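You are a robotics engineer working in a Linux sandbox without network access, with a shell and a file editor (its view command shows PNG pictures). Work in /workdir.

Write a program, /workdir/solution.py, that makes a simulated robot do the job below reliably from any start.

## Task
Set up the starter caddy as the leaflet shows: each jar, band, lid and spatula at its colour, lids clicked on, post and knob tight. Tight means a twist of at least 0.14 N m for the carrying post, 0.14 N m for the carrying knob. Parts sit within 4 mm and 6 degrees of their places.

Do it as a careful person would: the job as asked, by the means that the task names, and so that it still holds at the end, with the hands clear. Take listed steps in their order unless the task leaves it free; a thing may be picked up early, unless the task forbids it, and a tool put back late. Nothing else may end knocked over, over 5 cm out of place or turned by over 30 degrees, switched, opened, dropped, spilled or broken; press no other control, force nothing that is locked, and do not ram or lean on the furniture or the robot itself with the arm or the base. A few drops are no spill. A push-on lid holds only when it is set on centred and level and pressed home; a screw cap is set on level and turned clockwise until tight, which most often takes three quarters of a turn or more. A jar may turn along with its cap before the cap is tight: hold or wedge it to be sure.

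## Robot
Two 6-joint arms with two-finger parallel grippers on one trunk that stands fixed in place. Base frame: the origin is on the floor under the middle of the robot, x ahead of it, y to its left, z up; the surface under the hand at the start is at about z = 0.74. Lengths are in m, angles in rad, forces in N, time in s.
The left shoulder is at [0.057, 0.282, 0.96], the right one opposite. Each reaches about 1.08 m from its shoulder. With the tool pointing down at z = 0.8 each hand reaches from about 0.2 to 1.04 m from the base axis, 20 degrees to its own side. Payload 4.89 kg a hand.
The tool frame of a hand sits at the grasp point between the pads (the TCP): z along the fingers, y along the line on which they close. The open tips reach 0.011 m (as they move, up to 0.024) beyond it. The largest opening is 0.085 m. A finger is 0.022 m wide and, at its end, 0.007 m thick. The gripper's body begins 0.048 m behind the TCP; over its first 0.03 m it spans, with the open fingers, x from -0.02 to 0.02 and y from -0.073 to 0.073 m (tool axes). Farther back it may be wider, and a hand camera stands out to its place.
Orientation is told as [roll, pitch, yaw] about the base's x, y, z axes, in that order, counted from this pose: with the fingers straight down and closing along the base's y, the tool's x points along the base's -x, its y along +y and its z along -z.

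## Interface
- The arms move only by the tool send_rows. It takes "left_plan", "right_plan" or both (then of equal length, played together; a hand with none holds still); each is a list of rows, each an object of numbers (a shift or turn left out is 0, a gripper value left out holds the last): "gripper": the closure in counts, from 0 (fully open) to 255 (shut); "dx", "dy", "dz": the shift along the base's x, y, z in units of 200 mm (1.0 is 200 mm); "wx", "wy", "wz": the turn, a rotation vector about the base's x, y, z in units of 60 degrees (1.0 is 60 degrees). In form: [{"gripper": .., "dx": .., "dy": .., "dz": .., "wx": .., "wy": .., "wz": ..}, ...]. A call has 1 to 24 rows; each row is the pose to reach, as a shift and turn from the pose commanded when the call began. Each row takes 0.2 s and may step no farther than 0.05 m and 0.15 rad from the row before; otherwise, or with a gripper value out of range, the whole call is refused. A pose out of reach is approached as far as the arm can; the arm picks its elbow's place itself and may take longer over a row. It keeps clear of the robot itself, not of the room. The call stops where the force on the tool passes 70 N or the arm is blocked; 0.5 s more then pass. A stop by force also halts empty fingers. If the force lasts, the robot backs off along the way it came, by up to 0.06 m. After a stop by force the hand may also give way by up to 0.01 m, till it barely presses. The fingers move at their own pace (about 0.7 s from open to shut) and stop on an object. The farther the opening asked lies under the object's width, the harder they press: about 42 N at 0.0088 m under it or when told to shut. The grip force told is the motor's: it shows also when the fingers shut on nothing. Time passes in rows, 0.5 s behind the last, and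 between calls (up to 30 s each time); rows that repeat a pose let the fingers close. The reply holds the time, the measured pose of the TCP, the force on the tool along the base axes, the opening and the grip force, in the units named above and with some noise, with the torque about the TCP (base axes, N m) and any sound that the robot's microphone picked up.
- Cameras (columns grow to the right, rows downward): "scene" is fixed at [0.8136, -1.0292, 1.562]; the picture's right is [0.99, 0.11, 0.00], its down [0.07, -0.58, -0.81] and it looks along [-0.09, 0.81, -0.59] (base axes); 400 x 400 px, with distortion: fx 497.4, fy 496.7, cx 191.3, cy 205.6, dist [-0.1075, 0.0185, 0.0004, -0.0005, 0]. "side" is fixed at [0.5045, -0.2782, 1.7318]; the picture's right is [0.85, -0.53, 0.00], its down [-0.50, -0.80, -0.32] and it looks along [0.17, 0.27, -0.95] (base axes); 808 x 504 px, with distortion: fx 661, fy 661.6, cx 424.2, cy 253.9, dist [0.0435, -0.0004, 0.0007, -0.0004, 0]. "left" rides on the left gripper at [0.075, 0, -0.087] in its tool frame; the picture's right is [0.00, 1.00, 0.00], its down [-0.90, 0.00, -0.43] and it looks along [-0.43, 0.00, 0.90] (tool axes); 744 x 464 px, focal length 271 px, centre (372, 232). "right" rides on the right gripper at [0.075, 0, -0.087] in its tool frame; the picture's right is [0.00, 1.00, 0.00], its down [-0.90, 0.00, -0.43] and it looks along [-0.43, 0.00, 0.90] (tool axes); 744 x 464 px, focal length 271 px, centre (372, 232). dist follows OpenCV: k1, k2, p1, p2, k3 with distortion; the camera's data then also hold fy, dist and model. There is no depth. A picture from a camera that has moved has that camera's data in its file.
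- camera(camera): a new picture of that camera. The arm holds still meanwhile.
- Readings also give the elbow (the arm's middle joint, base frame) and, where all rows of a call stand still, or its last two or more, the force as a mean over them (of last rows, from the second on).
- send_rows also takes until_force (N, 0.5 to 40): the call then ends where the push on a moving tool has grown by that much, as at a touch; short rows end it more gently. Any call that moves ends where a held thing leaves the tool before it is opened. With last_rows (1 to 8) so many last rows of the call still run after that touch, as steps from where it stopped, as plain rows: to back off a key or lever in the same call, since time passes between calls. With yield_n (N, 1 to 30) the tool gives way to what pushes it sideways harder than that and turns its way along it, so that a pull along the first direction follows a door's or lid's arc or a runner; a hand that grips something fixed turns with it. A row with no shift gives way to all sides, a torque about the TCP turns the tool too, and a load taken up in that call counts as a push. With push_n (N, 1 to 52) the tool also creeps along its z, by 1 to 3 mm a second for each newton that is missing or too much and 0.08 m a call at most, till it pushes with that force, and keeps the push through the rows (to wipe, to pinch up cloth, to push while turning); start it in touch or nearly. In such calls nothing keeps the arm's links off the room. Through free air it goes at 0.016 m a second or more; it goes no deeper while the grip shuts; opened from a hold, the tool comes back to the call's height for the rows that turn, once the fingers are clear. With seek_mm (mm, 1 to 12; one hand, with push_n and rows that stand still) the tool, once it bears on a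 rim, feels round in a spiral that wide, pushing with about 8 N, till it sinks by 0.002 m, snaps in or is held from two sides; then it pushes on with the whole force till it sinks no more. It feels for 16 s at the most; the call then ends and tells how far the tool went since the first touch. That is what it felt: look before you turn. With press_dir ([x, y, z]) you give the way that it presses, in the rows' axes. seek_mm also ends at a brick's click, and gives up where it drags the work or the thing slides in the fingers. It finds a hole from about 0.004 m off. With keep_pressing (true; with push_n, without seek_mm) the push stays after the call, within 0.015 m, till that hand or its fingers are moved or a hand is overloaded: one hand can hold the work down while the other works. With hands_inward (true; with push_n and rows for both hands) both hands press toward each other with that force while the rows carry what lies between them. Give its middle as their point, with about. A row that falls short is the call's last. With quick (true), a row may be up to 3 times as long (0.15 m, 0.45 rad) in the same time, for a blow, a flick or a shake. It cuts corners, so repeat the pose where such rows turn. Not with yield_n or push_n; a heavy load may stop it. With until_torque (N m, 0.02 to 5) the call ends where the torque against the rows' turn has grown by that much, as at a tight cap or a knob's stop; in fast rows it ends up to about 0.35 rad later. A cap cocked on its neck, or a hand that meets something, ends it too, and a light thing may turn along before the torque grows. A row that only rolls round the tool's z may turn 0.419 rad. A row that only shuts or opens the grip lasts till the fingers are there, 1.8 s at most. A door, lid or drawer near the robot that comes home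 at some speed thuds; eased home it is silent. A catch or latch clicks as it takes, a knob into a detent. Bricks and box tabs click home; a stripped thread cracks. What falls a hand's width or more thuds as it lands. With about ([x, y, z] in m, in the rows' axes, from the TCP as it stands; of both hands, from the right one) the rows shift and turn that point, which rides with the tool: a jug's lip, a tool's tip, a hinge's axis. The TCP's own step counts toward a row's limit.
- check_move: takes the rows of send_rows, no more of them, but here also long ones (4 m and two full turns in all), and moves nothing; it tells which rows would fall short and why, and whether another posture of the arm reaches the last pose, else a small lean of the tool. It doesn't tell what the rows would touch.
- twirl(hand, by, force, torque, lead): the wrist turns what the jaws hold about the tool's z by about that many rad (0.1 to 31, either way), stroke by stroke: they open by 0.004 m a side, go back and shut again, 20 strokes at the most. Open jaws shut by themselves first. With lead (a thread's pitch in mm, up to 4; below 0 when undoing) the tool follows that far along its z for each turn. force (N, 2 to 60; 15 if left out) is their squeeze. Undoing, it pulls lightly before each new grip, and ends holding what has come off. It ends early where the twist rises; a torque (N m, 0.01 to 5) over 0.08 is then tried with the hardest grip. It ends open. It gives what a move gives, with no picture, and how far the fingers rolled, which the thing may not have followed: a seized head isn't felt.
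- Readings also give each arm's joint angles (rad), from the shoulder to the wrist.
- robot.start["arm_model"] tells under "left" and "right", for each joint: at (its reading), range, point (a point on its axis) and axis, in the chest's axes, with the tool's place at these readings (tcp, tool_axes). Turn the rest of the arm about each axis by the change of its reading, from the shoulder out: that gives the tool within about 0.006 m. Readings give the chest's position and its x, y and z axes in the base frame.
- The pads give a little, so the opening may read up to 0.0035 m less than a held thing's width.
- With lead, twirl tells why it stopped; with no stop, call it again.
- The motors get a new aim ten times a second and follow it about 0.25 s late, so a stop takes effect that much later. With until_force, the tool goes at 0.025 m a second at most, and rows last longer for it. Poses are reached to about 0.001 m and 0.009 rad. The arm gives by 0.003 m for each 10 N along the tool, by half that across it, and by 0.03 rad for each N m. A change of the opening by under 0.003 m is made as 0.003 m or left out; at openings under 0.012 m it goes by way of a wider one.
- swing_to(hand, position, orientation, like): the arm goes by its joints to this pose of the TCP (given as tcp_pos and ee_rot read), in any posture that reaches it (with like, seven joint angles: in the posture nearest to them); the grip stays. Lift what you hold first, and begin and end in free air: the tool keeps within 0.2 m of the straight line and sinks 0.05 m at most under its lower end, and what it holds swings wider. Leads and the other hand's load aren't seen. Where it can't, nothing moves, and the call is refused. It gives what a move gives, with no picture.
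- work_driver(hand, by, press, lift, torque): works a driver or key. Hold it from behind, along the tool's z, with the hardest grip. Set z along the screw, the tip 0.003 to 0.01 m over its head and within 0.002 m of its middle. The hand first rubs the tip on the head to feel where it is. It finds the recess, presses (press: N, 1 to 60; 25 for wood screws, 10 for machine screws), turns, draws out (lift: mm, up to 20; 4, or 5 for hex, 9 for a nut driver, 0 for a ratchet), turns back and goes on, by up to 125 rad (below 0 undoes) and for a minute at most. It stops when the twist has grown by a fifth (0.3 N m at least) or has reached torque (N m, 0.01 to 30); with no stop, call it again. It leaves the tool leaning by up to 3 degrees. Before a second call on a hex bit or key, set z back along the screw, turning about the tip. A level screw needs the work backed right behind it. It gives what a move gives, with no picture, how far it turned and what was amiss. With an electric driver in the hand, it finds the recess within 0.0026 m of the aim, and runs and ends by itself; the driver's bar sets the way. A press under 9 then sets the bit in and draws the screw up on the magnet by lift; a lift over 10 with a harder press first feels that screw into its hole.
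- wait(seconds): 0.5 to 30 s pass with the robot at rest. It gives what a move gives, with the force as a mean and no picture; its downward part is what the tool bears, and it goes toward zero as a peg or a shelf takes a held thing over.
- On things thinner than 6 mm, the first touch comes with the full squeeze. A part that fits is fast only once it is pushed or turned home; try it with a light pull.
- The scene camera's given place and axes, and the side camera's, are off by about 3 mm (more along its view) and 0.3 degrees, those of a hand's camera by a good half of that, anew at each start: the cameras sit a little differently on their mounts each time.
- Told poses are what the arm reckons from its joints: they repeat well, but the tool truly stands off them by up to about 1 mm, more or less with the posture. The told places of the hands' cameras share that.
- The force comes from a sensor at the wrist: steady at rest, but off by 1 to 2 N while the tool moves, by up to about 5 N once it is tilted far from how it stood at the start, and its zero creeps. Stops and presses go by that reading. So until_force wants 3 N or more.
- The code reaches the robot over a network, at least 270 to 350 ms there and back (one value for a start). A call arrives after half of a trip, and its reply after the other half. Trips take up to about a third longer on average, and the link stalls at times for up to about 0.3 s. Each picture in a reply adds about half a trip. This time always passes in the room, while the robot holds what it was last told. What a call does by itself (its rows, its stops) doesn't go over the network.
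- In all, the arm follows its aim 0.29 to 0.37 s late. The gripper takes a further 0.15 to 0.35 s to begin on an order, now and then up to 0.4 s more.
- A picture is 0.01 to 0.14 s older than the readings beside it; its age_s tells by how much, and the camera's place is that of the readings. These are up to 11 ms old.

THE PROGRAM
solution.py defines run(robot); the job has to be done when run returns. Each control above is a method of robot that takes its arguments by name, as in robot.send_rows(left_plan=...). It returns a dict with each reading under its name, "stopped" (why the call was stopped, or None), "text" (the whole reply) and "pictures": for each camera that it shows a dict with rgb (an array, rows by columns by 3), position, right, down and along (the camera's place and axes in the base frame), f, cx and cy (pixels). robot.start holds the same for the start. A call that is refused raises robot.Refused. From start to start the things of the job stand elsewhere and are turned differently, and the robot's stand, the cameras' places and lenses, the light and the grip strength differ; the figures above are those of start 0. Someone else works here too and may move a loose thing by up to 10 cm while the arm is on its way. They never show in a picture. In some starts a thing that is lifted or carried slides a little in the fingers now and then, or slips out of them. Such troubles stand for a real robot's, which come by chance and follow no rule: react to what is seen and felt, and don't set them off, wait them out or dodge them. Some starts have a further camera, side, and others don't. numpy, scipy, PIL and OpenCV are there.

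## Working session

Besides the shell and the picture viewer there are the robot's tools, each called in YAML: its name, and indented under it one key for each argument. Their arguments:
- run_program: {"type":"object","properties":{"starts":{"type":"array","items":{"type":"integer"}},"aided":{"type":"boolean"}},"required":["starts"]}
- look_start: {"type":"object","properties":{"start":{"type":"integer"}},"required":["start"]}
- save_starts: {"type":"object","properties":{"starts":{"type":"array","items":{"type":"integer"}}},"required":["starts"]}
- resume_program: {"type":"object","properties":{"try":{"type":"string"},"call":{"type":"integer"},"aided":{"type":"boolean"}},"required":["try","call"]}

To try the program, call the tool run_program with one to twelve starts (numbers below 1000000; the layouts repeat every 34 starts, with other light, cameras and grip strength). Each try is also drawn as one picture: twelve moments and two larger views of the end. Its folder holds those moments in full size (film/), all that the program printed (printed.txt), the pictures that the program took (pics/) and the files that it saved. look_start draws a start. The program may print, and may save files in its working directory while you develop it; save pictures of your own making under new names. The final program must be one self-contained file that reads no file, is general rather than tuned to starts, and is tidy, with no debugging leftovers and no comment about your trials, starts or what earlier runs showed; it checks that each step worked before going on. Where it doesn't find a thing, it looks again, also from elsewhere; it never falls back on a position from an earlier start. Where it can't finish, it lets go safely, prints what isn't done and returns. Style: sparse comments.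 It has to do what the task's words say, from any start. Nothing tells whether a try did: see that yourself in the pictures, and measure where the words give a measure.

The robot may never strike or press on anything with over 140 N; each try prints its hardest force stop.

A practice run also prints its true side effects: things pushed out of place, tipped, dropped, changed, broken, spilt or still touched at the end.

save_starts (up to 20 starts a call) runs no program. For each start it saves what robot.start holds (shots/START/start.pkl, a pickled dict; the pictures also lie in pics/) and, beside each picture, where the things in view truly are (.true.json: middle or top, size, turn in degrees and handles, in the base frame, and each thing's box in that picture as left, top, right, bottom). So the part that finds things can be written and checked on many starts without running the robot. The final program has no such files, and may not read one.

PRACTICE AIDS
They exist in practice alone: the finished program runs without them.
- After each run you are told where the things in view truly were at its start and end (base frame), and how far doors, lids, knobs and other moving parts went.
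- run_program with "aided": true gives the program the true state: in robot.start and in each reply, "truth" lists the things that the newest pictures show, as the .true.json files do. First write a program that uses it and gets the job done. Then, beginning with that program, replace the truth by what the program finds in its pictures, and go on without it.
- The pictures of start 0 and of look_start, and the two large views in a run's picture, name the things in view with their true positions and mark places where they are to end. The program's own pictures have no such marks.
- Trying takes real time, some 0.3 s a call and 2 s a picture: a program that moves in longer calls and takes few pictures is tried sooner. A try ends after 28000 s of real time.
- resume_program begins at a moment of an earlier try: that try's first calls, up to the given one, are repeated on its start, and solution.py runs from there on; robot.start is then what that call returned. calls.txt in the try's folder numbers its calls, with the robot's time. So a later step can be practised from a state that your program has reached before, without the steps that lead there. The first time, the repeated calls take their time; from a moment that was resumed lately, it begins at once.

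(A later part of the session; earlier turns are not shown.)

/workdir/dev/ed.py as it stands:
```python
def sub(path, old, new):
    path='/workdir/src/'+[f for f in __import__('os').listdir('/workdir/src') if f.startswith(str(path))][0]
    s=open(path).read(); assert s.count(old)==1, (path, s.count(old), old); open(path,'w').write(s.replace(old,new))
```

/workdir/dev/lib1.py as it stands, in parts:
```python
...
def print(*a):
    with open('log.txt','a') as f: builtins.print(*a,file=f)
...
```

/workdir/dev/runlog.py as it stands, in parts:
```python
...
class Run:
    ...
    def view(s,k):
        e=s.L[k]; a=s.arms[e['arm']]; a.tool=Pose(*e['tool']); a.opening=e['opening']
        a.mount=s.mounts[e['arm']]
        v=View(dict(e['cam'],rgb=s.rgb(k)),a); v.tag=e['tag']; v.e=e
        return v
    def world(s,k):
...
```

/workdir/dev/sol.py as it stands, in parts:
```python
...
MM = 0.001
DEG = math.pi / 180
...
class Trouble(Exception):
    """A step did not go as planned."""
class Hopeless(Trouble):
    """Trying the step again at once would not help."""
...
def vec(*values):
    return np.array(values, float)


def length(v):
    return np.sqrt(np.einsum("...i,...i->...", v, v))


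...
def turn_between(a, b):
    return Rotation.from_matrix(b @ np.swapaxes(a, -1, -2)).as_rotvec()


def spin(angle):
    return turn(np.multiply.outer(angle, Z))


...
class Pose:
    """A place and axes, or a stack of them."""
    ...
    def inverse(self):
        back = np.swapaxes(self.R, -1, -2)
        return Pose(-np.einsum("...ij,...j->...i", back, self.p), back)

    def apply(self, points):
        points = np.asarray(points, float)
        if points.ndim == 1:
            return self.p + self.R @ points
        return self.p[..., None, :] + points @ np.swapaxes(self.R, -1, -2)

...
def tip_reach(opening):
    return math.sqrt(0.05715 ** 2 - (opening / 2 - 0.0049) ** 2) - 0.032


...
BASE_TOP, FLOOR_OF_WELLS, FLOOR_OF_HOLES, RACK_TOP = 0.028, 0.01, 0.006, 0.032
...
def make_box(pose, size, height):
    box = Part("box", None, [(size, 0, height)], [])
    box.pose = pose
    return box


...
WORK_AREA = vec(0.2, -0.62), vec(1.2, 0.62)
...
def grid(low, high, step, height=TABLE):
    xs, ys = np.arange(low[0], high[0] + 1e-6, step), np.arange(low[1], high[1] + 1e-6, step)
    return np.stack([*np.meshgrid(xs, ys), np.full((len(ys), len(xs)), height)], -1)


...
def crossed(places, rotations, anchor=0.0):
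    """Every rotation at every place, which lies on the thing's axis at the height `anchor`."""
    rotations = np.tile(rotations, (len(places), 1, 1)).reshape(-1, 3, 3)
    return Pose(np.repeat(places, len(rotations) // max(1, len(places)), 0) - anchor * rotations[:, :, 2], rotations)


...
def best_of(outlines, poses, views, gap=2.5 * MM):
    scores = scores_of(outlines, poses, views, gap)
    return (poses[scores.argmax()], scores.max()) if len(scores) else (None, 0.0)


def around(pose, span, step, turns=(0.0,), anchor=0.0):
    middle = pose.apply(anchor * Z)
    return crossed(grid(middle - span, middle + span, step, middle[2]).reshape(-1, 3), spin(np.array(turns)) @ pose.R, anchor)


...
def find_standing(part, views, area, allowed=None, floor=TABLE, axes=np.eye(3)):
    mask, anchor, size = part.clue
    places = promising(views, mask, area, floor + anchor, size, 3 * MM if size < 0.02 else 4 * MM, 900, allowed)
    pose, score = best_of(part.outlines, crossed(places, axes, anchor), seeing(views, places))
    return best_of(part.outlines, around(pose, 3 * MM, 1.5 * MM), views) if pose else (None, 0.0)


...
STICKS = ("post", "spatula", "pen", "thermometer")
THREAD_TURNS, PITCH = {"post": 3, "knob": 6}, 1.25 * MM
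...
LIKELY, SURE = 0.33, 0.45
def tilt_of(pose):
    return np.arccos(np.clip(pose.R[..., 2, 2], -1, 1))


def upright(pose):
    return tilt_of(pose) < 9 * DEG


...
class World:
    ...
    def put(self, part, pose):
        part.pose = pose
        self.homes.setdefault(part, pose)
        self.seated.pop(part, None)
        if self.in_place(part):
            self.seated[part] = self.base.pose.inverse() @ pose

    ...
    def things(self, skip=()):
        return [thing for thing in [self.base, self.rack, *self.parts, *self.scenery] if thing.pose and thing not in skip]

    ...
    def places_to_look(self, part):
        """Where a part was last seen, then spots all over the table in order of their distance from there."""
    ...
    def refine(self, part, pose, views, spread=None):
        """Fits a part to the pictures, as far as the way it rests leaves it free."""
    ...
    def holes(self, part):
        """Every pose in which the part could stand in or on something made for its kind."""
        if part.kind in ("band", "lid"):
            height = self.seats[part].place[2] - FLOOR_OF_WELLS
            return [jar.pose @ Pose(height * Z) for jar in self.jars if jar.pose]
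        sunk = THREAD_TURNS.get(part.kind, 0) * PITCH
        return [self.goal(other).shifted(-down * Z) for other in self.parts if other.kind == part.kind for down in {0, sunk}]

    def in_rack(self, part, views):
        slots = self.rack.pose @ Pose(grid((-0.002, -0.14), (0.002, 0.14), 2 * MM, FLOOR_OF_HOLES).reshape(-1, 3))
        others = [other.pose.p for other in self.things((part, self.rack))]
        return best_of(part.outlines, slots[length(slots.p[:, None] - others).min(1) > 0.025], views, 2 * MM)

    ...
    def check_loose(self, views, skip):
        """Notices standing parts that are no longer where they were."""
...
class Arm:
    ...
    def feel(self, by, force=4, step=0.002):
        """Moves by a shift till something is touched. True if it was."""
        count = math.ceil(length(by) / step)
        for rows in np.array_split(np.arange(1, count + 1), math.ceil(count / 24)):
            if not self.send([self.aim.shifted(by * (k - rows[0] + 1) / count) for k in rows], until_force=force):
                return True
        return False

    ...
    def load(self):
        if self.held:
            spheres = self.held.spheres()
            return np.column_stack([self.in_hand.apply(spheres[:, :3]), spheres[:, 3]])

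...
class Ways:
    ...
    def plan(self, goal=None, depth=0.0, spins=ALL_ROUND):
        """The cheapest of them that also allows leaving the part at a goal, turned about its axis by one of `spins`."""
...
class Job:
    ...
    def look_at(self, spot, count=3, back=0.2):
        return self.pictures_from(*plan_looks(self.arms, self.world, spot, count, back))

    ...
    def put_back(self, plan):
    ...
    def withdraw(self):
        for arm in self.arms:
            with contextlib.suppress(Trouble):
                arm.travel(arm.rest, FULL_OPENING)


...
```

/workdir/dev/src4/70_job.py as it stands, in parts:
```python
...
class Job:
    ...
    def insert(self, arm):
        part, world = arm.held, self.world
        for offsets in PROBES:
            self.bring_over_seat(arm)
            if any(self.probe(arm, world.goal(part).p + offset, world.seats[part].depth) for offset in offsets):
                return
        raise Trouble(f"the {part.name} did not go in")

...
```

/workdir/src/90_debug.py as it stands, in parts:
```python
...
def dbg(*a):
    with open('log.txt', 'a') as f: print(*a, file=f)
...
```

```bash
cd /workdir && cat dev/ed.py && grep -h "confirm thermometer\|  prop" runs/019_*/log.txt | cut -c1-200 | head -60; grep -h "confirm .* spatula" runs/019_*/log.txt | awk '{print}' | sed 's/.*mid//' | cut -c1-70 | head -70
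```

```text
def sub(path, old, new):
    path='/workdir/src/'+[f for f in __import__('os').listdir('/workdir/src') if f.startswith(str(path))][0]
    s=open(path).read(); assert s.count(old)==1, (path, s.count(old), old); open(path,'w').write(s.replace(old,new))
  prop [0.2, 0.1, 0.1] [-8.1, 0.4, 104.7] [3.6, 2.2, 0.4]
  confirm thermometer 141 0.78 0.77 [0.1, -0.0, 0.7] [-59.2, 64.5] mid [-3.8, 0.2]  TRUE-est [-0.5, -0.3, -0.5] tilt 6
  confirm thermometer 142 0.91 0.72 [-0.1, 0.3, 0.2] [-40.3, 83.5] mid [-4.2, 1.8]  TRUE-est [-0.7, -1.8, -0.0] tilt 6
  prop [-0.9, 0.6, 0.6] [7.4, 0.1, 105.3] [0.2, 3.0, -0.1]
  confirm thermometer 150 0.79 0.69 [0.1, -0.2, -0.5] [67.8, -66.2] mid [4.5, 0.0]  TRUE-est [-1.8, -1.3, 0.7] tilt 6
  confirm thermometer 151 0.91 0.69 [-0.3, 0.1, -0.3] [71.0, -65.6] mid [4.1, 0.0]  TRUE-est [-1.5, -1.6, 0.6] tilt 6
  prop [0.5, -0.4, -2.3] [-7.7, -0.0, 102.4] [1.7, 0.0, -0.7]
  confirm thermometer 159 0.79 0.72 [0.0, -1.1, -0.5] [-67.5, 62.9] mid [-3.3, -1.0]  TRUE-est [-1.4, -0.8, 0.8] tilt 6
  confirm thermometer 160 0.91 0.74 [0.1, -0.8, -0.0] [-74.7, 67.2] mid [-4.0, -0.8]  TRUE-est [-1.0, -1.7, 0.3] tilt 6
  prop [0.9, -0.3, -0.3] [-7.4, -0.3, 104.4] [-0.3, -0.3, -2.7]
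  confirm thermometer 153 0.88 0.85 [0.1, 0.0, 0.0] [-64.5, 44.5] mid [-3.4, -0.1]  TRUE-est [1.1, 0.8, 0.1] tilt 5
  confirm thermometer 154 0.85 0.73 [0.5, -0.1, 0.4] [-69.3, 46.6] mid [-3.3, -0.1]  TRUE-est [0.6, 0.9, -0.2] tilt 5
  confirm thermometer 200 0.82 0.68 [0.3, -0.3, -0.0] [-71.9, 49.1] mid [-3.1, -0.1]  TRUE-est [0.6, 1.0, -0.2] tilt 5
  confirm thermometer 247 0.85 0.71 [0.3, 0.5, 0.0] [-75.8, 44.1] mid [-3.1, 0.1]  TRUE-est [0.4, 0.8, -0.2] tilt 5
  prop [-1.3, 0.1, 0.1] [7.4, -0.2, 104.7] [-0.9, -0.7, 2.1]
  confirm thermometer 190 0.84 0.8 [-0.0, 0.1, 0.2] [44.9, -73.2] mid [3.5, -1.2]  TRUE-est [0.6, 0.8, -0.0] tilt 5
  confirm thermometer 191 0.88 0.73 [-0.1, -0.1, 0.4] [46.6, -71.0] mid [3.6, -1.3]  TRUE-est [0.3, 0.6, -0.2] tilt 5
  prop [-0.7, -0.9, 1.0] [7.4, -0.2, 105.7] [0.5, 2.4, 2.6]
  confirm thermometer 250 0.83 0.79 [-0.3, 0.6, 0.4] [-61.9, -60.2] mid [3.6, -0.6]  TRUE-est [-1.1, -1.8, -0.2] tilt 5
  confirm thermometer 251 0.9 0.7 [-0.8, 0.2, -0.1] [-53.1, -60.0] mid [3.9, -0.3]  TRUE-est [-0.9, -1.3, 0.3] tilt 5
  confirm thermometer 255 0.88 0.67 [-0.2, -0.2, 0.2] [-52.2, -58.2] mid [4.1, -0.3]  TRUE-est [-0.8, -1.2, 0.1] tilt 5
  prop [-0.7, -0.2, 0.2] [7.6, -0.0, 104.9] [0.2, 0.3, -0.3]
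  confirm thermometer 263 0.81 0.69 [-0.3, -0.0, -0.6] [-55.9, -51.3] mid [3.5, -0.2]  TRUE-est [-1.4, -1.7, 0.7] tilt 5
  confirm thermometer 264 0.87 0.68 [-0.6, 0.1, -0.1] [-57.2, -54.4] mid [3.9, -0.5]  TRUE-est [-0.9, -1.5, 0.2] tilt 5
  prop [0.8, 0.2, 1.8] [-7.7, 0.4, 106.5] [-1.3, -1.0, 3.6]
  confirm thermometer 131 0.9 0.86 [0.6, -0.2, 0.1] [-78.3, 56.4] mid [-3.7, -0.7]  TRUE-est [-0.5, 1.1, 0.1] tilt 6
  confirm thermometer 132 0.87 0.69 [-0.1, -1.1, 0.2] [-76.1, 58.3] mid [-3.6, -1.7]  TRUE-est [-0.0, 1.6, 0.0] tilt 6
  prop [-0.8, -0.3, 1.0] [7.3, -0.1, 105.7] [1.8, 3.4, 1.0]
  confirm thermometer 140 0.9 0.71 [0.3, 0.4, 0.5] [85.1, -56.3] mid [4.4, 2.2]  TRUE-est [-0.4, -0.2, -0.2] tilt 6
  confirm thermometer 141 0.73 0.44 [0.7, 0.7, -0.2] [63.7, -66.1] mid [4.1, 1.4]  TRUE-est [0.4, -0.0, 0.5] tilt 6
  prop [-0.6, 0.1, 0.1] [7.5, -0.3, 104.7] [1.6, 0.4, 0.5]
  confirm thermometer 152 0.84 0.7 [0.1, -0.1, -0.5] [58.0, -73.3] mid [4.4, -0.0]  TRUE-est [-0.8, -0.5, 0.7] tilt 6
  confirm thermometer 153 0.91 0.74 [0.2, 0.5, 0.1] [56.2, -81.7] mid [4.2, 0.0]  TRUE-est [-0.5, -1.0, 0.2] tilt 6
  prop [1.3, 0.1, 0.5] [-7.6, 0.3, 105.1] [0.6, 1.4, 0.1]
  confirm thermometer 161 0.76 0.65 [-0.0, -0.6, -0.5] [-54.9, 72.3] mid [-3.6, -0.2]  TRUE-est [-0.7, -0.9, 0.8] tilt 6
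  confirm thermometer 162 0.88 0.69 [-0.4, 0.1, 0.0] [-54.9, 67.0] mid [-4.2, -0.3]  TRUE-est [-0.0, -1.4, 0.2] tilt 6
  prop [-0.4, 0.5, 0.7] [8.2, 0.6, 105.3] [-1.5, -1.3, 2.1]
  confirm thermometer 154 0.89 0.84 [0.2, 0.1, 0.3] [64.1, -67.6] mid [4.3, 0.6]  TRUE-est [-1.8, -0.1, -0.0] tilt 6
  confirm thermometer 155 0.87 0.75 [-0.5, 0.2, 0.7] [69.0, -68.5] mid [3.9, 0.2]  TRUE-est [-1.1, -0.2, -0.4] tilt 6
  prop [-0.5, -0.5, -0.9] [7.5, -0.4, 103.8] [-1.7, 0.7, -0.9]
  confirm thermometer 135 0.81 0.87 [-0.1, 0.1, 0.2] [64.3, -66.2] mid [4.0, -0.0]  TRUE-est [0.1, 0.7, 0.0] tilt 6
  confirm thermometer 136 0.85 0.67 [-0.2, -0.8, 0.0] [74.0, -52.6] mid [4.4, 0.1]  TRUE-est [-0.8, 0.9, 0.2] tilt 6
  prop [-1.3, -0.2, 0.6] [7.2, -0.4, 105.3] [-0.7, -0.6, -0.8]
  confirm thermometer 144 0.8 0.73 [-0.1, -0.2, -0.5] [55.2, -69.9] mid [4.0, -0.8]  TRUE-est [-0.9, 1.3, 0.8] tilt 5
  confirm thermometer 145 0.86 0.69 [0.1, -0.6, 0.0] [52.5, -73.0] mid [4.5, -1.1]  TRUE-est [-0.9, 1.8, 0.2] tilt 5
  prop [1.0, 0.0, 0.5] [-7.6, 0.2, 105.1] [-1.0, -0.6, -1.1]
  confirm thermometer 153 0.85 0.72 [0.0, -1.1, -0.2] [-66.3, 69.5] mid [-3.6, -0.7]  TRUE-est [-0.7, 1.6, 0.4] tilt 5
  confirm thermometer 154 0.88 0.68 [-0.0, -0.4, 0.5] [-70.3, 60.7] mid [-3.9, -0.7]  TRUE-est [-0.3, 1.5, -0.2] tilt 5
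  prop [0.6, -0.1, -0.1] [-7.6, -0.3, 104.5] [-1.2, 0.3, 3.1]
  confirm thermometer 518 0.84 0.76 [0.4, -0.4, 0.1] [-3.2, 83.3] mid [-3.2, 0.5]  TRUE-est [2.4, 0.1, 0.1] tilt 5
  confirm thermometer 519 0.94 0.74 [-0.2, -0.4, 0.0] [-5.8, 84.3] mid [-3.4, -0.2]  TRUE-est [2.0, -0.5, 0.2] tilt 5
  confirm thermometer 671 0.92 0.76 [-0.2, 0.1, -0.1] [-4.5, 81.2] mid [-3.3, -0.4]  TRUE-est [1.8, -0.6, 0.3] tilt 5
  confirm thermometer 819 0.9 0.73 [0.2, -0.2, 0.0] [-6.1, 84.7] mid [-3.2, -0.3]  TRUE-est [1.5, -0.8, 0.2] tilt 5
  prop [0.5, -0.2, 0.5] [-7.7, 0.1, 105.2] [0.8, 0.7, -1.5]
  confirm thermometer 128 0.92 0.9 [0.1, 0.3, -0.2] [-59.5, 56.6] mid [-3.8, 0.2]  TRUE-est [1.9, 0.6, 0.4] tilt 5
  confirm thermometer 129 0.87 0.77 [-0.0, 0.3, -0.1] [-56.8, 58.3] mid [-3.8, 0.2]  TRUE-est [1.4, 0.7, 0.3] tilt 5
 [0.6, -0.0] -1 TRUE-est [-0.7, -0.7, -0.1] tilt 0
 [1.0, -0.1] 0 TRUE-est [-0.8, -0.5, 0.1] tilt 0
 [1.0, -0.3] 3 TRUE-est [-1.3, -0.6, -0.2] tilt 0
 [0.5, 0.3] 0 TRUE-est [-1.1, -1.7, -0.1] tilt 0
 [1.0, -0.1] 0 TRUE-est [-0.7, -1.6, -0.2] tilt 0
 [0.7, 0.0] -1 TRUE-est [-0.7, -1.3, -0.5] tilt 0
 [-0.2, 0.2] 0 TRUE-est [-0.7, -1.8, -0.3] tilt 0
 [0.3, 0.2] 0 TRUE-est [-1.2, -1.8, -0.8] tilt 0
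 [0.7, -0.5] 1 TRUE-est [-0.4, -1.5, -0.4] tilt 0
 [0.8, -0.0] -1 TRUE-est [-0.8, -1.1, -0.6] tilt 0
 [-0.4, -0.1] 1 TRUE-est [-0.6, -1.7, -0.3] tilt 0
 [0.5, 0.2] 0 TRUE-est [-1.5, -1.7, -0.9] tilt 0
 [1.1, -0.6] 2 TRUE-est [-0.5, -1.1, -0.5] tilt 0
 [0.7, -0.0] -1 TRUE-est [-0.7, -1.2, -0.7] tilt 0
 [-0.3, 0.2] 0 TRUE-est [-0.7, -1.7, -0.3] tilt 0
 [0.3, 0.3] 0 TRUE-est [-1.4, -1.8, -1.1] tilt 0
 [0.1, -0.1] 0 TRUE-est [0.3, 0.2, 0.1] tilt 0
 [-0.2, -0.2] 0 TRUE-est [0.6, 1.1, 0.0] tilt 0
 [-0.5, -0.9] 0 TRUE-est [0.7, 0.3, -0.3] tilt 0
 [0.0, -0.4] -1 TRUE-est [0.7, 0.6, -0.2] tilt 0
 [0.2, -0.3] -1 TRUE-est [0.5, 0.6, 0.2] tilt 0
 [-0.3, -0.4] 0 TRUE-est [0.5, 0.9, 0.3] tilt 0
 [-0.3, -0.2] 0 TRUE-est [0.2, -0.0, 0.1] tilt 0
 [-0.2, -0.3] 1 TRUE-est [0.7, 0.6, 0.5] tilt 0
 [0.3, -0.3] -1 TRUE-est [0.5, 0.6, 0.6] tilt 0
 [-0.5, -0.4] -1 TRUE-est [0.7, 0.7, 0.5] tilt 0
 [-0.3, -0.3] 0 TRUE-est [0.3, -0.1, 0.1] tilt 0
 [-0.3, -0.3] 1 TRUE-est [0.9, 0.5, 0.8] tilt 0
 [-0.1, -0.2] -1 TRUE-est [0.7, 0.4, 0.6] tilt 0
 [-0.5, -0.3] 0 TRUE-est [0.6, 0.7, 0.3] tilt 0
 [-0.5, -0.3] 0 TRUE-est [0.4, -0.0, 0.2] tilt 0
 [-0.4, -0.3] 1 TRUE-est [0.9, 0.5, 0.5] tilt 0
 [0.1, -0.2] 0 TRUE-est [-0.4, 0.8, -0.1] tilt 0
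 [-0.1, -0.2] -1 TRUE-est [-0.4, -0.0, -0.3] tilt 0
 [0.1, 0.3] 0 TRUE-est [-0.1, 1.1, -0.0] tilt 0
 [0.0, -0.8] 0 TRUE-est [0.6, 0.3, -0.2] tilt 0
 [-0.4, -0.8] 0 TRUE-est [0.0, 0.5, -0.5] tilt 0
 [-0.4, -0.5] -2 TRUE-est [-0.1, 0.5, -0.3] tilt 0
 [0.1, -0.1] 0 TRUE-est [-0.0, 0.8, -0.2] tilt 0
 [0.0, -0.4] 0 TRUE-est [0.4, 1.3, -0.0] tilt 0
 [0.4, 0.1] 0 TRUE-est [-0.4, -0.1, 0.0] tilt 0
 [0.6, 0.4] 0 TRUE-est [-0.7, 0.1, 0.1] tilt 0
 [-0.1, 0.1] 0 TRUE-est [0.1, -0.1, -0.1] tilt 0
 [0.5, 0.2] -1 TRUE-est [-0.3, -0.4, -0.1] tilt 0
 [-0.0, -0.0] 0 
 [1.0, 0.8] 0 
 [-0.0, -0.0] 0 
 [-2.0, -0.8] 0 
 [0.1, -0.6] -180 TRUE-est [0.7, -1.7, 0.1] tilt 0
 [-0.2, 0.5] 1 TRUE-est [-1.0, -0.5, -0.1] tilt 0
 [-0.5, 0.3] 179 TRUE-est [-1.1, -1.8, -0.1] tilt 0
 [-0.4, 0.2] 179 TRUE-est [-0.7, -1.0, -0.2] tilt 0
 [-0.5, 0.5] -180 TRUE-est [-0.4, -1.6, 0.1] tilt 0
 [-0.2, 0.5] 0 TRUE-est [-1.2, -0.6, 0.3] tilt 0
 [-0.2, 0.6] 180 TRUE-est [-0.8, -1.2, -0.3] tilt 0
 [-0.4, 0.1] 179 TRUE-est [-0.6, -0.8, 0.1] tilt 0
 [-0.6, 0.5] -179 TRUE-est [-0.5, -1.7, 0.3] tilt 0
 [-0.1, 0.5] 0 TRUE-est [-1.2, -0.5, 0.2] tilt 0
 [-0.2, 0.6] 180 TRUE-est [-0.8, -1.2, -0.4] tilt 0
 [-0.5, 0.1] 179 TRUE-est [-0.7, -0.9, 0.1] tilt 0
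 [-0.5, 0.5] -178 TRUE-est [-0.4, -1.7, 0.2] tilt 0
 [-0.0, 0.6] 0 TRUE-est [-1.2, -0.4, 0.2] tilt 0
 [-0.2, 0.5] 179 TRUE-est [-0.8, -1.3, -0.4] tilt 0
 [-0.4, 0.1] 179 TRUE-est [-0.7, -0.9, 0.0] tilt 0
 [0.3, -0.3] 0 TRUE-est [-0.6, 0.9, -0.1] tilt 0
 [0.4, -0.2] 0 TRUE-est [-0.3, 1.7, -0.2] tilt 0
 [0.4, -0.4] 0 TRUE-est [-0.1, 0.7, 0.0] tilt 0
 [0.6, -0.3] -1 TRUE-est [-0.7, 1.7, -0.2] tilt 0
 [0.4, -0.5] -1 TRUE-est [-0.5, 1.4, 0.2] tilt 0
 [0.1, -0.4] -1 TRUE-est [0.1, 1.5, -0.0] tilt 0
```

```bash
cd /workdir && ls runs | tr '\n' ' '; echo; for d in runs/0{0,1}[0-8]_*; do l=$(grep -h "confirm thermometer\|  prop" $d/log.txt 2>/dev/null | tail -2 | cut -c1-150); [ -n "$l" ] && echo "$d $l"; done | head -70
```

```text
003_start0 004_start2 005_start12 007_start0 008_start11 008_start15 008_start17 008_start28 008_start29 008_start3 008_start32 008_start4 008_start42 008_start7 009_start29 010_start1 010_start2 010_start29 010_start5 011_start2 012_start12 012_start2 012_start6 013_start35 013_start37 013_start38 013_start43 013_start48 013_start54 013_start56 013_start58 013_start61 013_start65 013_start66 013_start68 014_start35 015_start35 015_start37 016_start35 017_start35 018_start35 019_start39 019_start50 019_start52 019_start53 019_start59 019_start60 019_start67 019_start71 019_start72 019_start76 019_start79 019_start96 020_start53 021_start59 
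runs/015_start35   confirm thermometer 124 0.58 0.46 [0.3, 0.3, -0.0] [5.7, 4.2] TRUE-est [3.7, -2.0, 0.0] tilt 6
  confirm thermometer 248 0.6 0.44 [0.1, 0.1, 0.2] [5.5, 8.6] TRUE-est [3.9, -2.0, -0.2] tilt 6
runs/017_start35   prop [-3.2, -3.2, 107.1] [-3.0, -2.9, 104.9] [-0.3, -0.2, 0.6]
  confirm thermometer 68 0.7 0.56 [-0.3, -0.5, -0.8] [-54.3, 0.6] mid [-2.7, -3.4]  TRUE-est [-1.2, -0.9, 0.9] tilt 7
```

```bash
cd /workdir && cat > /tmp/th.py <<'E'
import pickle,glob,sys
for d in sorted(glob.glob('runs/019_*'))+sorted(glob.glob('runs/018_*')):
    try: L=pickle.load(open(d+'/log.pkl','rb'))
    except Exception as e: continue
    out=[];last=None
    for k,e in enumerate(L[:200]):
        for t in e['truth'] or []:
            if 'thermo' in t['name']:
                key=(tuple(t['centre']),t['tilt'])
                if key!=last: out.append((k,round(e['time']),t['centre'],t['tilt']))
                last=key
    if out and out[0][3]<10: print(d,out[:14])
E
python /tmp/th.py | cut -c1-900; cat shots/0/pics/*left.true.json 2>/dev/null | python -c "
import json,sys
try:
    j=json.load(sys.stdin); print([t for t in (j if isinstance(j,list) else j.get('things',[])) if 'thermo' in t['name']])
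except Exception as e: print(e)"; ls start0 start0/pics
```

```text
runs/018_start35 [(0, 1507, [0.665, 0.052, 0.801], 6), (2, 1538, [0.661, 0.053, 0.801], 1), (3, 1540, [0.665, 0.052, 0.801], 6), (9, 1625, [0.663, 0.052, 0.801], 4), (10, 1627, [0.664, 0.052, 0.801], 5), (16, 1704, [0.662, 0.053, 0.801], 1), (17, 1707, [0.659, 0.056, 0.801], 4), (21, 1754, [0.659, 0.056, 0.801], 5), (23, 1785, [0.657, 0.055, 0.801], 5), (37, 1933, [0.658, 0.051, 0.801], 4), (38, 1935, [0.657, 0.051, 0.801], 6), (44, 2018, [0.661, 0.053, 0.801], 1), (45, 2021, [0.655, 0.052, 0.801], 7), (51, 2088, [0.658, 0.05, 0.801], 5)]
[{'name': 'long thermometer', 'centre': [0.753, -0.312, 0.75], 'size': [0.036, 0.036, 0.11], 'yaw': -154.0, 'tilt': 81, 'foot_top_z': [0.724, 0.777], 'box': [0, 288, 31, 313]}]
start0:
pics

start0/pics:
000_left.json
000_left.png
000_right.json
000_right.png
000_scene.json
000_scene.png
000_side.json
000_side.png
```

```bash
cd /workdir && cat > /tmp/th.py <<'E'
import pickle,glob,sys
for d in sorted(glob.glob('runs/01[3-9]_*')):
    try: L=pickle.load(open(d+'/log.pkl','rb'))
    except Exception as e: continue
    out=[];last=None
    for k,e in enumerate(L[:400]):
        for t in e['truth'] or []:
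            if 'thermo' in t['name']:
                key=(tuple(t['centre']),t['tilt'])
                if key!=last: out.append((k,e['tag'][:6],round(e['time']),[round(c*1000) for c in t['centre']],t['tilt']))
                last=key
    if out and min(o[-1] for o in out)<10: print(d,out[:3],'...',out[-5:])
E
python /tmp/th.py | cut -c1-520; grep -n "prop\|confirm therm" runs/018_start35/log.txt | cut -c1-170; cat src/91_exp.py
```

```text
runs/013_start35 [(0, 'survey', 6, [764, -209, 750], 81), (102, 'lifted', 1377, [765, -209, 763], 81), (103, 'over t', 1386, [658, 52, 836], 1)] ... [(104, 'over t', 1388, [659, 50, 840], 4), (105, 'over t', 1402, [659, 51, 840], 4), (106, 'over t', 1418, [658, 50, 840], 4), (107, 'over t', 1506, [659, 50, 839], 5), (108, 'over t', 1646, [659, 49, 840], 5)]
runs/013_start38 [(0, 'survey', 5, [800, 75, 750], 81), (100, 'lifted', 1256, [800, 75, 763], 81), (101, 'over t', 1270, [615, -33, 834], 0)] ... [(0, 'survey', 5, [800, 75, 750], 81), (100, 'lifted', 1256, [800, 75, 763], 81), (101, 'over t', 1270, [615, -33, 834], 0), (102, 'over t', 1273, [604, -32, 835], 0), (103, 'done t', 1289, [602, -29, 801], 5)]
runs/013_start43 [(0, 'survey', 6, [913, -109, 801], 3)] ... [(0, 'survey', 6, [913, -109, 801], 3)]
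runs/013_start54 [(0, 'survey', 6, [890, -106, 801], 3)] ... [(0, 'survey', 6, [890, -106, 801], 3)]
runs/013_start56 [(0, 'survey', 6, [543, -147, 750], 81), (104, 'lifted', 1348, [543, -147, 761], 81), (105, 'over t', 1360, [741, -76, 838], 0)] ... [(0, 'survey', 6, [543, -147, 750], 81), (104, 'lifted', 1348, [543, -147, 761], 81), (105, 'over t', 1360, [741, -76, 838], 0), (106, 'done t', 1377, [737, -74, 801], 6)]
runs/013_start58 [(0, 'survey', 6, [560, -12, 750], 81), (101, 'lifted', 1388, [559, -12, 762], 81), (102, 'over t', 1396, [584, 73, 834], 1)] ... [(0, 'survey', 6, [560, -12, 750], 81), (101, 'lifted', 1388, [559, -12, 762], 81), (102, 'over t', 1396, [584, 73, 834], 1), (103, 'done t', 1412, [580, 70, 801], 5)]
runs/015_start35 [(0, 'look', 6, [764, -209, 750], 81), (121, 'lifted', 1474, [765, -209, 762], 81), (122, 'over t', 1482, [659, 51, 834], 2)] ... [(0, 'look', 6, [764, -209, 750], 81), (121, 'lifted', 1474, [765, -209, 762], 81), (122, 'over t', 1482, [659, 51, 834], 2), (123, 'done t', 1499, [665, 52, 801], 6)]
runs/016_start35 [(0, 'look', 1507, [665, 52, 801], 6), (2, 'lifted', 1528, [664, 53, 832], 6), (3, 'over t', 1530, [660, 54, 836], 0)] ... [(8, 'over t', 1590, [658, 51, 837], 3), (9, 'over t', 1606, [656, 49, 838], 4), (10, 'over t', 1702, [651, 44, 840], 12), (11, 'over t', 1704, [655, 47, 839], 8), (12, 'look', 1833, [649, 39, 773], 75)]
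runs/017_start35 [(0, 'look', 1507, [665, 52, 801], 6), (4, 'lifted', 1533, [665, 52, 832], 6), (5, 'over t', 1536, [661, 55, 835], 2)] ... [(60, 'over t', 2077, [660, 55, 835], 2), (61, 'done t', 2106, [655, 53, 801], 7), (66, 'lifted', 2142, [655, 53, 832], 7), (67, 'over t', 2146, [661, 54, 835], 0), (68, 'done t', 2169, [655, 52, 801], 7)]
runs/018_start35 [(0, 'look', 1507, [665, 52, 801], 6), (2, '', 1538, [661, 53, 801], 1), (3, '', 1540, [665, 52, 801], 6)] ... [(44, '', 2018, [661, 53, 801], 1), (45, '', 2021, [655, 52, 801], 7), (51, '', 2088, [658, 50, 801], 5), (52, '', 2090, [657, 50, 801], 6), (58, '', 2168, [657, 54, 801], 5)]
runs/019_start39 [(0, 'look', 6, [1037, -7, 750], 81), (129, 'lifted', 1531, [1037, -10, 765], 84), (130, 'over t', 1546, [653, 1, 852], 3)] ... [(149, 'over t', 1728, [653, 3, 851], 1), (150, 'done t', 1754, [655, -1, 801], 6), (157, 'lifted', 1798, [658, -4, 833], 5), (158, 'over t', 1801, [652, 2, 852], 0), (159, 'done t', 1827, [649, 4, 801], 6)]
runs/019_start50 [(0, 'look', 7, [808, -265, 750], 81), (151, 'lifted', 1622, [809, -265, 786], 81), (152, 'over t', 1636, [606, -34, 851], 1)] ... [(0, 'look', 7, [808, -265, 750], 81), (151, 'lifted', 1622, [809, -265, 786], 81), (152, 'over t', 1636, [606, -34, 851], 1), (153, 'done t', 1661, [602, -32, 801], 5)]
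runs/019_start52 [(0, 'look', 6, [1005, -154, 750], 81), (118, 'lifted', 1471, [1004, -154, 762], 81), (119, 'over t', 1484, [319, 55, 768], 82)] ... [(180, 'over t', 2288, [318, 54, 770], 81), (181, 'look', 2305, [319, 53, 750], 81), (188, 'lifted', 2356, [319, 53, 761], 81), (189, 'over t', 2367, [571, -93, 851], 1), (190, 'done t', 2394, [574, -96, 801], 5)]
runs/019_start59 [(0, 'look', 6, [996, -43, 750], 81), (239, 'lifted', 2693, [996, -43, 762], 81), (240, 'over t', 2707, [358, 71, 764], 80)] ... [(249, 'over t', 2774, [576, 23, 850], 0), (250, 'done t', 2796, [573, 19, 801], 5), (261, 'lifted', 2851, [572, 17, 833], 5), (262, 'over t', 2854, [576, 22, 851], 1), (263, 'done t', 2874, [573, 19, 801], 5)]
runs/019_start60 [(0, 'look', 6, [724, -272, 750], 81), (128, 'lifted', 1540, [724, -272, 762], 81), (129, 'over t', 1551, [644, -7, 854], 1)] ... [(0, 'look', 6, [724, -272, 750], 81), (128, 'lifted', 1540, [724, -272, 762], 81), (129, 'over t', 1551, [644, -7, 854], 1), (130, 'over t', 1553, [647, -3, 853], 6), (131, 'done t', 1578, [647, 5, 801], 6)]
runs/019_start67 [(0, 'look', 6, [998, -4, 750], 81), (124, 'lifted', 1422, [999, -3, 762], 81), (125, 'over t', 1434, [351, 54, 764], 83)] ... [(151, 'over t', 1613, [590, -71, 851], 0), (152, 'done t', 1634, [593, -74, 801], 6), (159, 'lifted', 1671, [595, -77, 833], 6), (160, 'over t', 1673, [591, -70, 851], 1), (161, 'done t', 1697, [588, -68, 801], 6)]
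runs/019_start71 [(0, 'look', 6, [1035, -125, 750], 81), (143, 'lifted', 1518, [1034, -124, 763], 81), (144, 'over t', 1531, [516, 264, 763], 81)] ... [(144, 'over t', 1531, [516, 264, 763], 81), (145, 'look', 1544, [518, 263, 750], 81), (152, 'lifted', 1595, [518, 263, 762], 81), (153, 'over t', 1610, [611, -29, 850], 1), (154, 'done t', 1634, [616, -32, 801], 6)]
runs/019_start72 [(0, 'look', 6, [800, 75, 750], 81), (122, 'lifted', 1439, [800, 75, 762], 81), (123, 'over t', 1456, [616, -35, 850], 1)] ... [(143, 'over t', 1654, [614, -35, 851], 1), (144, 'done t', 1680, [618, -37, 801], 5), (151, 'lifted', 1721, [620, -41, 832], 6), (152, 'over t', 1724, [616, -34, 851], 1), (153, 'done t', 1747, [613, -31, 801], 5)]
runs/019_start96 [(0, 'look', 7, [827, 64, 755], 87), (54, 'lifted', 801, [828, 65, 767], 86), (55, 'over t', 813, [455, 144, 763], 79)] ... [(55, 'over t', 813, [455, 144, 763], 79), (56, 'look', 825, [455, 143, 750], 81), (126, 'lifted', 1527, [456, 142, 763], 81), (127, 'over t', 1541, [583, 2, 851], 1), (128, 'done t', 1568, [579, 5, 801], 5)]


def run(robot):
    job = Job(robot); np.set_printoptions(precision=2, suppress=True, linewidth=200)
    for arm in job.arms[1:]:
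        c = arm.from_camera.inverse(); dbg('start', c.p * 1e3, c.R[:, 0] * 1e3, c.R[:, 2] * 1e3)
        for p, yaw, lean in (((0.54, -0.136, 1.02), 0, 0), ((0.54, -0.136, 1.02), 60, 0), ((0.54, -0.136, 1.02), 130, 0), ((0.54, -0.136, 1.02), 0, 0), ((0.54, -0.136, 1.02), -70, 0), ((0.54, -0.136, 1.02), -130, 0), ((0.54, -0.136, 1.02), 0, 0), ((0.75, -0.136, 1.05), 0, 0), ((0.5, -0.3, 1.1), 0, 0), ((0.5, -0.3, 1.1), 0, 30)):
            arm.move(Pose(p, pointing(yaw * DEG, lean * DEG)))
            for k in range(2):
                r = robot.camera(camera=arm.name); c = arm.tool.inverse() @ camera_pose(r['pictures'][arm.name])
                dbg(yaw, lean, c.p * 1e3, c.R[:, 0] * 1e3, c.R[:, 2] * 1e3, 'world', arm.tool.R @ (c.p - (0.075, 0, -0.087)) * 1e3, mm(arm.tool.p))
                arm.read(robot.wait(seconds=0.5))
    dbg(list(r), r['text'], {k: v for k, v in r['pictures'][arm.name].items() if k != 'rgb'})
```

```bash
cd /workdir && cp -r src /tmp/src_before_022 && cat > /tmp/e1.py <<'E'
import sys; sys.path.insert(0,'dev')
from ed import sub
sub(10, '''class Lost(Trouble):''', '''class GiveUp(Exception):
    """The job cannot go on."""


class Lost(Trouble):''')
# in_place
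sub(40, '''        thread = THREAD_TURNS.get(part.kind, 0) * PITCH
        return (length(local.apply(part.height / 2 * Z)[:2]) < 0.004 and -0.004 - thread < local.p[2] < 0.004
                and tilt_of(local) < 6 * DEG and (part.kind != "spatula" or abs(local.R[1, 0]) < math.sin(5 * DEG)))
''', '''        if not -0.004 - THREAD_TURNS.get(part.kind, 0) * PITCH < local.p[2] < 0.004:
            return False
        off = np.abs(local.apply(part.height / 2 * Z)[:2])
        if part is self.thermometer:
            # It leans as far as its square hole lets it, which is too far only toward a corner.
            return off.min() < 1.7 * MM and off.max() < 5.5 * MM
        return length(off) < 0.004 and tilt_of(local) < 6 * DEG and (part.kind != "spatula" or abs(local.R[1, 0]) < math.sin(5 * DEG))
''')
# fence
sub(40, '''        end = rack.inverse().apply(cup.pose.p)[1] - 0.02 if score > LIKELY else 0.17
''', '''        level = rack.inverse().apply(cup.pose.p)[1]  if score > LIKELY else None
        first, last = (-0.28, 0.17) if level is None else (level - 0.285, level - 0.02)
'''.replace(']  if', '] if'))
sub(40, '''make_box(rack @ Pose((0.16, (end - 0.2) / 2, 0)), (0.1, (end + 0.2) / 2), 0.07)] + [cup] * int(score > LIKELY)
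        dbg('cup', round(score, 2), round(end, 3))  #DBG''', '''make_box(rack @ Pose((0.16, (first + last) / 2, 0)), (0.102, (last - first) / 2), 0.07)] + [cup] * int(score > LIKELY)
        dbg('cup', round(score, 2), round(last, 3))  #DBG''')
sub(40, '''        for part in [*self.jars, *self.bands, *self.lids, self.knob]:
            pose, score = find_standing(part, views, WORK_AREA, self.vacant(part, 0.6 * part.radius))
''', '''        for part in [*self.jars, *self.bands, *self.lids, self.knob]:
            vacant = self.vacant(part, 0.6 * part.radius)
            pose, score = find_standing(part, views, WORK_AREA, lambda at: vacant(at) & (self.rack.pose.inverse().apply(at)[:, 0] < 0))
''')
# spatula yaw
sub(40, '''    def in_rack(self, part, views):
        slots = self.rack.pose @ Pose(grid((-0.002, -0.14), (0.002, 0.14), 2 * MM, FLOOR_OF_HOLES).reshape(-1, 3))
        others = [other.pose.p for other in self.things((part, self.rack))]
        return best_of(part.outlines, slots[length(slots.p[:, None] - others).min(1) > 0.025], views, 2 * MM)
''', '''    def in_rack(self, part, views, turns=(0.0,)):
        slots = self.rack.pose.apply(grid((-0.002, -0.14), (0.002, 0.14), 2 * MM, FLOOR_OF_HOLES).reshape(-1, 3))
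        others = [other.pose.p for other in self.things((part, self.rack))]
        free = slots[length(slots[:, None] - others).min(1) > 0.025]
        return best_of(part.outlines, crossed(free, spin(np.array(turns)) @ self.rack.pose.R), views, 2 * MM)
''')
sub(40, '''        turns = np.arange(0, 180, 6) * DEG if part.kind == "spatula" else (0.0,)
        natural = [best_of(part.outlines, around(pose, 2 * MM, MM, turns), views)[0] for pose in self.holes(part)]
        if part.kind in STICKS:
            natural.append(self.in_rack(part, views)[0])
''', '''        seats = self.holes(part) + ([self.in_rack(part, views, turns_of(part)[::5])[0]] if part.kind in STICKS else [])
        natural = [best_of(part.outlines, around(pose, 2 * MM, MM, turns_of(part)), views)[0] for pose in seats]
''')
sub(40, '''class Seat:''', '''def turns_of(part):
    """The turns about its axis in which a part looks different."""
    return np.arange(0, 180, 6) * DEG if part.kind == "spatula" else np.zeros(1)


class Seat:''')
sub(40, '''    def merit(self, part, pose, views, unseen=0.13):''', '''    def refit(self, part, starts, views, spread=None):
        """The best fit from these poses, with a standing spatula also tried in every turn; the first has the benefit of doubt."""
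        if part.kind == "spatula" and upright(starts[-1]):
            starts = starts + [best_of(part.outlines, around(starts[-1], 2 * MM, MM, turns_of(part)), views, 1.5 * MM)[0]]
        fits = [self.refine(part, start, views, spread) for start in starts]
        return fits[np.argmax([quality - 0.1 * (length(turn_between(starts[0].R, pose.R)) > 8 * DEG) for pose, quality in fits])]

    def merit(self, part, pose, views, unseen=0.13):''')
sub(70, '''        pose, quality = max((world.refine(part, start, views) for start in (expected, nearby)), key=lambda row: row[1])
''', '''        pose, quality = world.refit(part, [expected, nearby], views)
''')
sub(70, '''        ends = np.outer((0, part.height), Z)
        return length(part.pose.apply(ends) - expected.apply(ends)).max() < 0.005
''', '''        ends = np.array([0 * Z, part.height * Z, part.height * Z + 0.03 * X * (part.kind == "spatula")])
        return length(part.pose.apply(ends) - expected.apply(ends)).max() < 0.005
''')
sub(70, '''        pose, quality = world.refine(part, part.pose, views, vec(0.001, 0.001, 0.001, 0.02, 0.02, 0.04 * (part.kind == "spatula")))
''', '''        pose, quality = world.refit(part, [part.pose], views, vec(0.001, 0.001, 0.001, 0.02, 0.02, 0.04 * (part.kind == "spatula")))
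''')
# locate
sub(70, '''        world = self.world
        for spot in world.places_to_look(part):
            views = self.look_at(spot)
''', '''        world, doubtful = self.world, []
        for spot in world.places_to_look(part):
            self.mind_the_time()
            views = self.look_at(spot)
''')
sub(70, '''                if score > SURE:
                    world.put(part, pose)
                    return world.check_loose(views, (part,))
        raise Hopeless(f"the {part.name} was not found")
''', '''                if score > (CERTAIN if part is world.thermometer else SURE):
                    world.put(part, pose)
                    return world.check_loose(views, (part,))
                doubtful += [(score, pose)] * int(score > SURE)
        if part is world.base:
            raise GiveUp("the base was not found again")
        if not doubtful:
            raise Hopeless(f"the {part.name} was not found")
        world.put(part, max(doubtful, key=lambda row: row[0])[1])
''')
sub(40, 'LIKELY, SURE = 0.33, 0.45', 'LIKELY, SURE, CERTAIN = 0.33, 0.45, 0.56')
sub(70, '''TRIES = 7
''', '''TRIES, DEAD_ENDS, TIME_LIMIT = 7, 3, 4200
''')
sub(70, '''        self.fast, self.reasons, self.plan = set(), {}, None
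''', '''        self.fast, self.reasons, self.dead_ends, self.plan = set(), {}, [], None
        self.deadline = robot.start["time"] + TIME_LIMIT

    def mind_the_time(self):
        if max(arm.reply["time"] for arm in self.arms) > self.deadline:
            raise GiveUp("the work is taking too long")
''')
sub(70, '''        self.plan = None
        try:
            action(part)
        except Trouble as trouble:
            dbg('TROUBLE', trouble)  #DBG
            self.reasons[part] = str(trouble)
''', '''        self.mind_the_time()
        if self.dead_ends.count(part) >= DEAD_ENDS:
            return False
        self.plan = None
        try:
            action(part)
        except (Trouble, ValueError, IndexError) as trouble:
            dbg('TROUBLE', trouble if isinstance(trouble, Trouble) else traceback.format_exc())  #DBG
            self.reasons[part] = str(trouble)
            self.dead_ends += [part] * isinstance(trouble, Hopeless)
''')
sub(70, '''    except Trouble as trouble:
        print(f"Stopped: {trouble}.")
    job.withdraw()''', '''    except Exception as trouble:
        dbg('STOPPED', traceback.format_exc())  #DBG
        print(f"Stopped: {trouble}.")
    job.withdraw()''')
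sub(70, '''    def withdraw(self):
        for arm in self.arms:
''', '''    def withdraw(self):
        if self.plan and self.plan.arm.held:
            self.put_back(self.plan)
        for arm in self.arms:
''')
sub(70, '''            raise Trouble("the base, the rack and the leaflet were not all found")''', '''            raise GiveUp("the base, the rack and the leaflet were not all found")''')
# probe
sub(70, '''            touched = arm.feel((place[2] - 0.014 - part.pose.p[2]) * Z, force, MM)
''', '''            touched = arm.feel((place[2] - (0.03 if plan.halfway else 0.014) - part.pose.p[2]) * Z, force, MM)
''')
# fit_held
sub(35, '''            if share > quality:
                best, quality = moved, share
''', '''            if share > quality and top_in(view.tool, part, moved) < tip_reach(view.opening) - 0.002:
                best, quality = moved, share
''')
sub(35, '''def fit_held(''', '''def top_in(tools, part, pose):
    """The least z of a part in the frame of each tool."""
    spheres = part.spheres()
    return ((tools.inverse() @ pose).apply(spheres[:, :3])[..., 2] - spheres[:, 3]).min(-1)


def fit_held(''')
sub(60, '''    spheres = part.spheres()
    highest = ((tools.inverse() @ pose).apply(spheres[:, :3])[..., 2] - spheres[:, 3]).min(-1)
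    return tools @ Pose(np.multiply.outer(-share * np.clip(tip_reach(width) - highest + 0.03, 0.045, 0.1), Z))
''', '''    back = np.clip(tip_reach(width) - top_in(tools, part, pose) + 0.03, 0.045, 0.1)
    return tools @ Pose(np.multiply.outer(-share * back, Z))
''')
E
python /tmp/e1.py && python build.py && python build.py 90_debug.py && cat build.py && cat dev/run.py 2>/dev/null | head -60; ls dev
```

```text
import glob,sys
parts=sorted(glob.glob('/workdir/src/[1-8]*.py'))
text=''.join(open(p).read() for p in parts)
clean=''.join(l for l in text.splitlines(True) if '#DBG' not in l)
open('/workdir/dev/sol.py','w').write(text+'\ndef dbg(*a): pass\ndef note(*a): pass\ndef dump(*a): pass\ndef off(*a): pass\ndef mm(v): return np.round(np.asarray(v)*1e3,1).tolist()\n')
if sys.argv[1:]==['final']: open('/workdir/solution.py','w').write(clean)
elif len(sys.argv)>1: open('/workdir/solution.py','w').write(text+''.join(open(f'/workdir/src/{n}').read() for n in sys.argv[1:]))
colstat.py
data.py
ed.py
geo.py
holdcache.py
holdpics.py
holdstat.py
lib0.py
lib1.py
losttest.py
mont.py
mosaic.py
plantest.py
racktest.py
resume.py
resume0.py
runlog.py
shapefit.py
show.py
sol.py
spstat.py
src4
sumlog.py
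thhold.py
thtest.py
thtest2.py
truth.py
wd.py
```

```bash
cd /workdir && grep -h "  close" runs/019_*/log.txt | grep "tilt [789]" | cut -c1-150 | head -40; grep -n -A12 "^thermometer t" runs/019_start76/log.txt | grep -v "cand" | cut -c1-150 | head -70
```

```text
  close [14, 15, 16, 17, 18] 0.81 [1090.8, -4.8, 742.5] 81 TRUE-est [0.5, 0.9, -0.9] tilt 81
  close [132, 133, 134, 135, 136] 0.8 [1091.0, -9.0, 742.9] 82 TRUE-est [-0.6, -2.4, -1.0] tilt 81
  close [14, 15, 16, 17, 18] 0.75 [855.5, -239.6, 742.7] 82 TRUE-est [0.9, -0.6, -0.7] tilt 81
  close [14, 15, 16, 17, 18] 0.77 [976.1, -108.5, 741.2] 80 TRUE-est [-0.5, 0.0, -0.5] tilt 81
  close [172, 173, 174, 175, 176] 0.75 [969.3, -106.1, 741.9] 81 TRUE-est [-0.2, 0.4, -0.7] tilt 81
  close [181, 182, 183, 184, 185] 0.72 [267.4, 33.8, 740.2] 80 TRUE-est [1.0, -0.1, 0.5] tilt 81
  close [14, 15, 16, 17, 18] 0.78 [940.2, -83.4, 740.0] 79 TRUE-est [-0.9, 0.6, -0.0] tilt 81
  close [117, 118, 119, 120, 121] 0.72 [960.4, -181.5, 742.2] 82 TRUE-est [0.3, 0.1, -0.2] tilt 81
  close [14, 15, 16, 17, 18] 0.75 [945.1, -6.1, 740.9] 82 TRUE-est [7.0, -4.7, 1.2] tilt 81
  close [220, 221, 222, 223, 224] 0.52 [738.3, -180.7, 753.4] 93 TRUE-est [0.0, -3.5, -3.0] tilt 90
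  close [227, 228, 229, 230, 231] 0.42 [809.7, -99.5, 744.5] 81 TRUE-est [11.1, 10.3, -7.3] tilt 90
  close [232, 233, 234, 235, 236] 0.6 [739.8, -182.4, 747.6] 90 TRUE-est [-1.6, -2.2, -0.2] tilt 90
  close [241, 242, 243, 244, 245] 0.71 [309.7, 49.1, 741.2] 81 TRUE-est [-1.6, -0.3, -0.1] tilt 81
  close [14, 15, 16, 17, 18] 0.77 [752.5, -316.2, 741.5] 81 TRUE-est [-0.5, -2.3, -0.3] tilt 81
  close [14, 15, 16, 17, 18] 0.7 [1041.8, -34.3, 739.3] 79 TRUE-est [0.5, -0.6, 0.2] tilt 81
  close [126, 127, 128, 129, 130] 0.74 [373.6, 4.6, 740.7] 80 TRUE-est [-1.6, -1.0, 0.1] tilt 81
  close [14, 15, 16, 17, 18] 0.73 [984.7, -145.2, 739.3] 79 TRUE-est [0.4, -0.5, 0.6] tilt 81
  close [46, 47, 48, 49, 50] 0.34 [521.7, 114.0, 749.5] 30 TRUE-est [-0.0, 3.3, -16.3] tilt 90
  close [51, 52, 53, 54, 55] 0.61 [503.1, 104.4, 767.0] 90 TRUE-est [1.5, 0.6, -0.2] tilt 90
  close [145, 146, 147, 148, 149] 0.64 [494.0, 213.8, 742.5] 81 TRUE-est [1.6, -0.4, -0.7] tilt 81
  close [14, 15, 16, 17, 18] 0.76 [787.3, 129.5, 741.6] 81 TRUE-est [-0.2, -1.8, -0.7] tilt 81
  close [125, 126, 127, 128, 129] 0.72 [788.8, 127.5, 742.4] 81 TRUE-est [-0.0, 0.5, -0.8] tilt 81
  close [14, 15, 16, 17, 18] 0.8 [988.8, -1.1, 742.1] 81 TRUE-est [-0.1, -1.4, -0.5] tilt 81
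  close [158, 159, 160, 161, 162] 0.74 [995.5, 5.2, 741.4] 81 TRUE-est [-1.0, -2.0, -0.0] tilt 81
  close [165, 166, 167, 168, 169] 0.77 [1000.9, 10.6, 742.4] 82 TRUE-est [-0.3, -1.1, -0.4] tilt 81
  close [172, 173, 174, 175, 176] 0.77 [1006.1, 14.6, 741.6] 81 TRUE-est [-1.0, -1.7, 0.0] tilt 81
  close [89, 90, 91, 92, 93] 0.71 [923.3, -81.1, 741.8] 81 TRUE-est [0.2, -0.3, -0.5] tilt 81
  close [14, 15, 16, 17, 18] 0.7 [879.4, 48.2, 752.2] 87 TRUE-est [0.3, 0.5, 0.1] tilt 87
  close [56, 57, 58, 59, 60] 0.76 [432.9, 94.3, 743.1] 82 TRUE-est [-0.5, -0.8, -0.7] tilt 81
417:thermometer t 1816 right lean 101 w 5.0 23.0 cost 11.7 HALFWAY
418-  sight 156 0.71 0.71 [0.3, 0.2, 0.2] tilt [712.7, -684.9]
419-  gripped 0.0 26.7 [0.2, -0.3, 0.1]
420-TROUBLE the thermometer was not between the fingers
--
445:thermometer t 1863 right lean 105 w 5.0 15.0 cost 15.1 HALFWAY
446-  sight 163 0.64 0.61 [-0.4, -0.9, 1.0] tilt [728.2, -670.3]
447-  gripped 0.0 26.5 [-0.3, -0.6, 0.7]
448-TROUBLE the thermometer was not between the fingers
--
473:thermometer t 1914 right lean 98 w 5.0 15.0 cost 17.5 HALFWAY
474-  sight 170 0.7 0.56 [-1.6, 0.6, -0.6] tilt [726.6, -671.4]
475-  gripped 0.0 26.7 [0.0, -0.5, 0.0]
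476-TROUBLE the thermometer was not between the fingers
```

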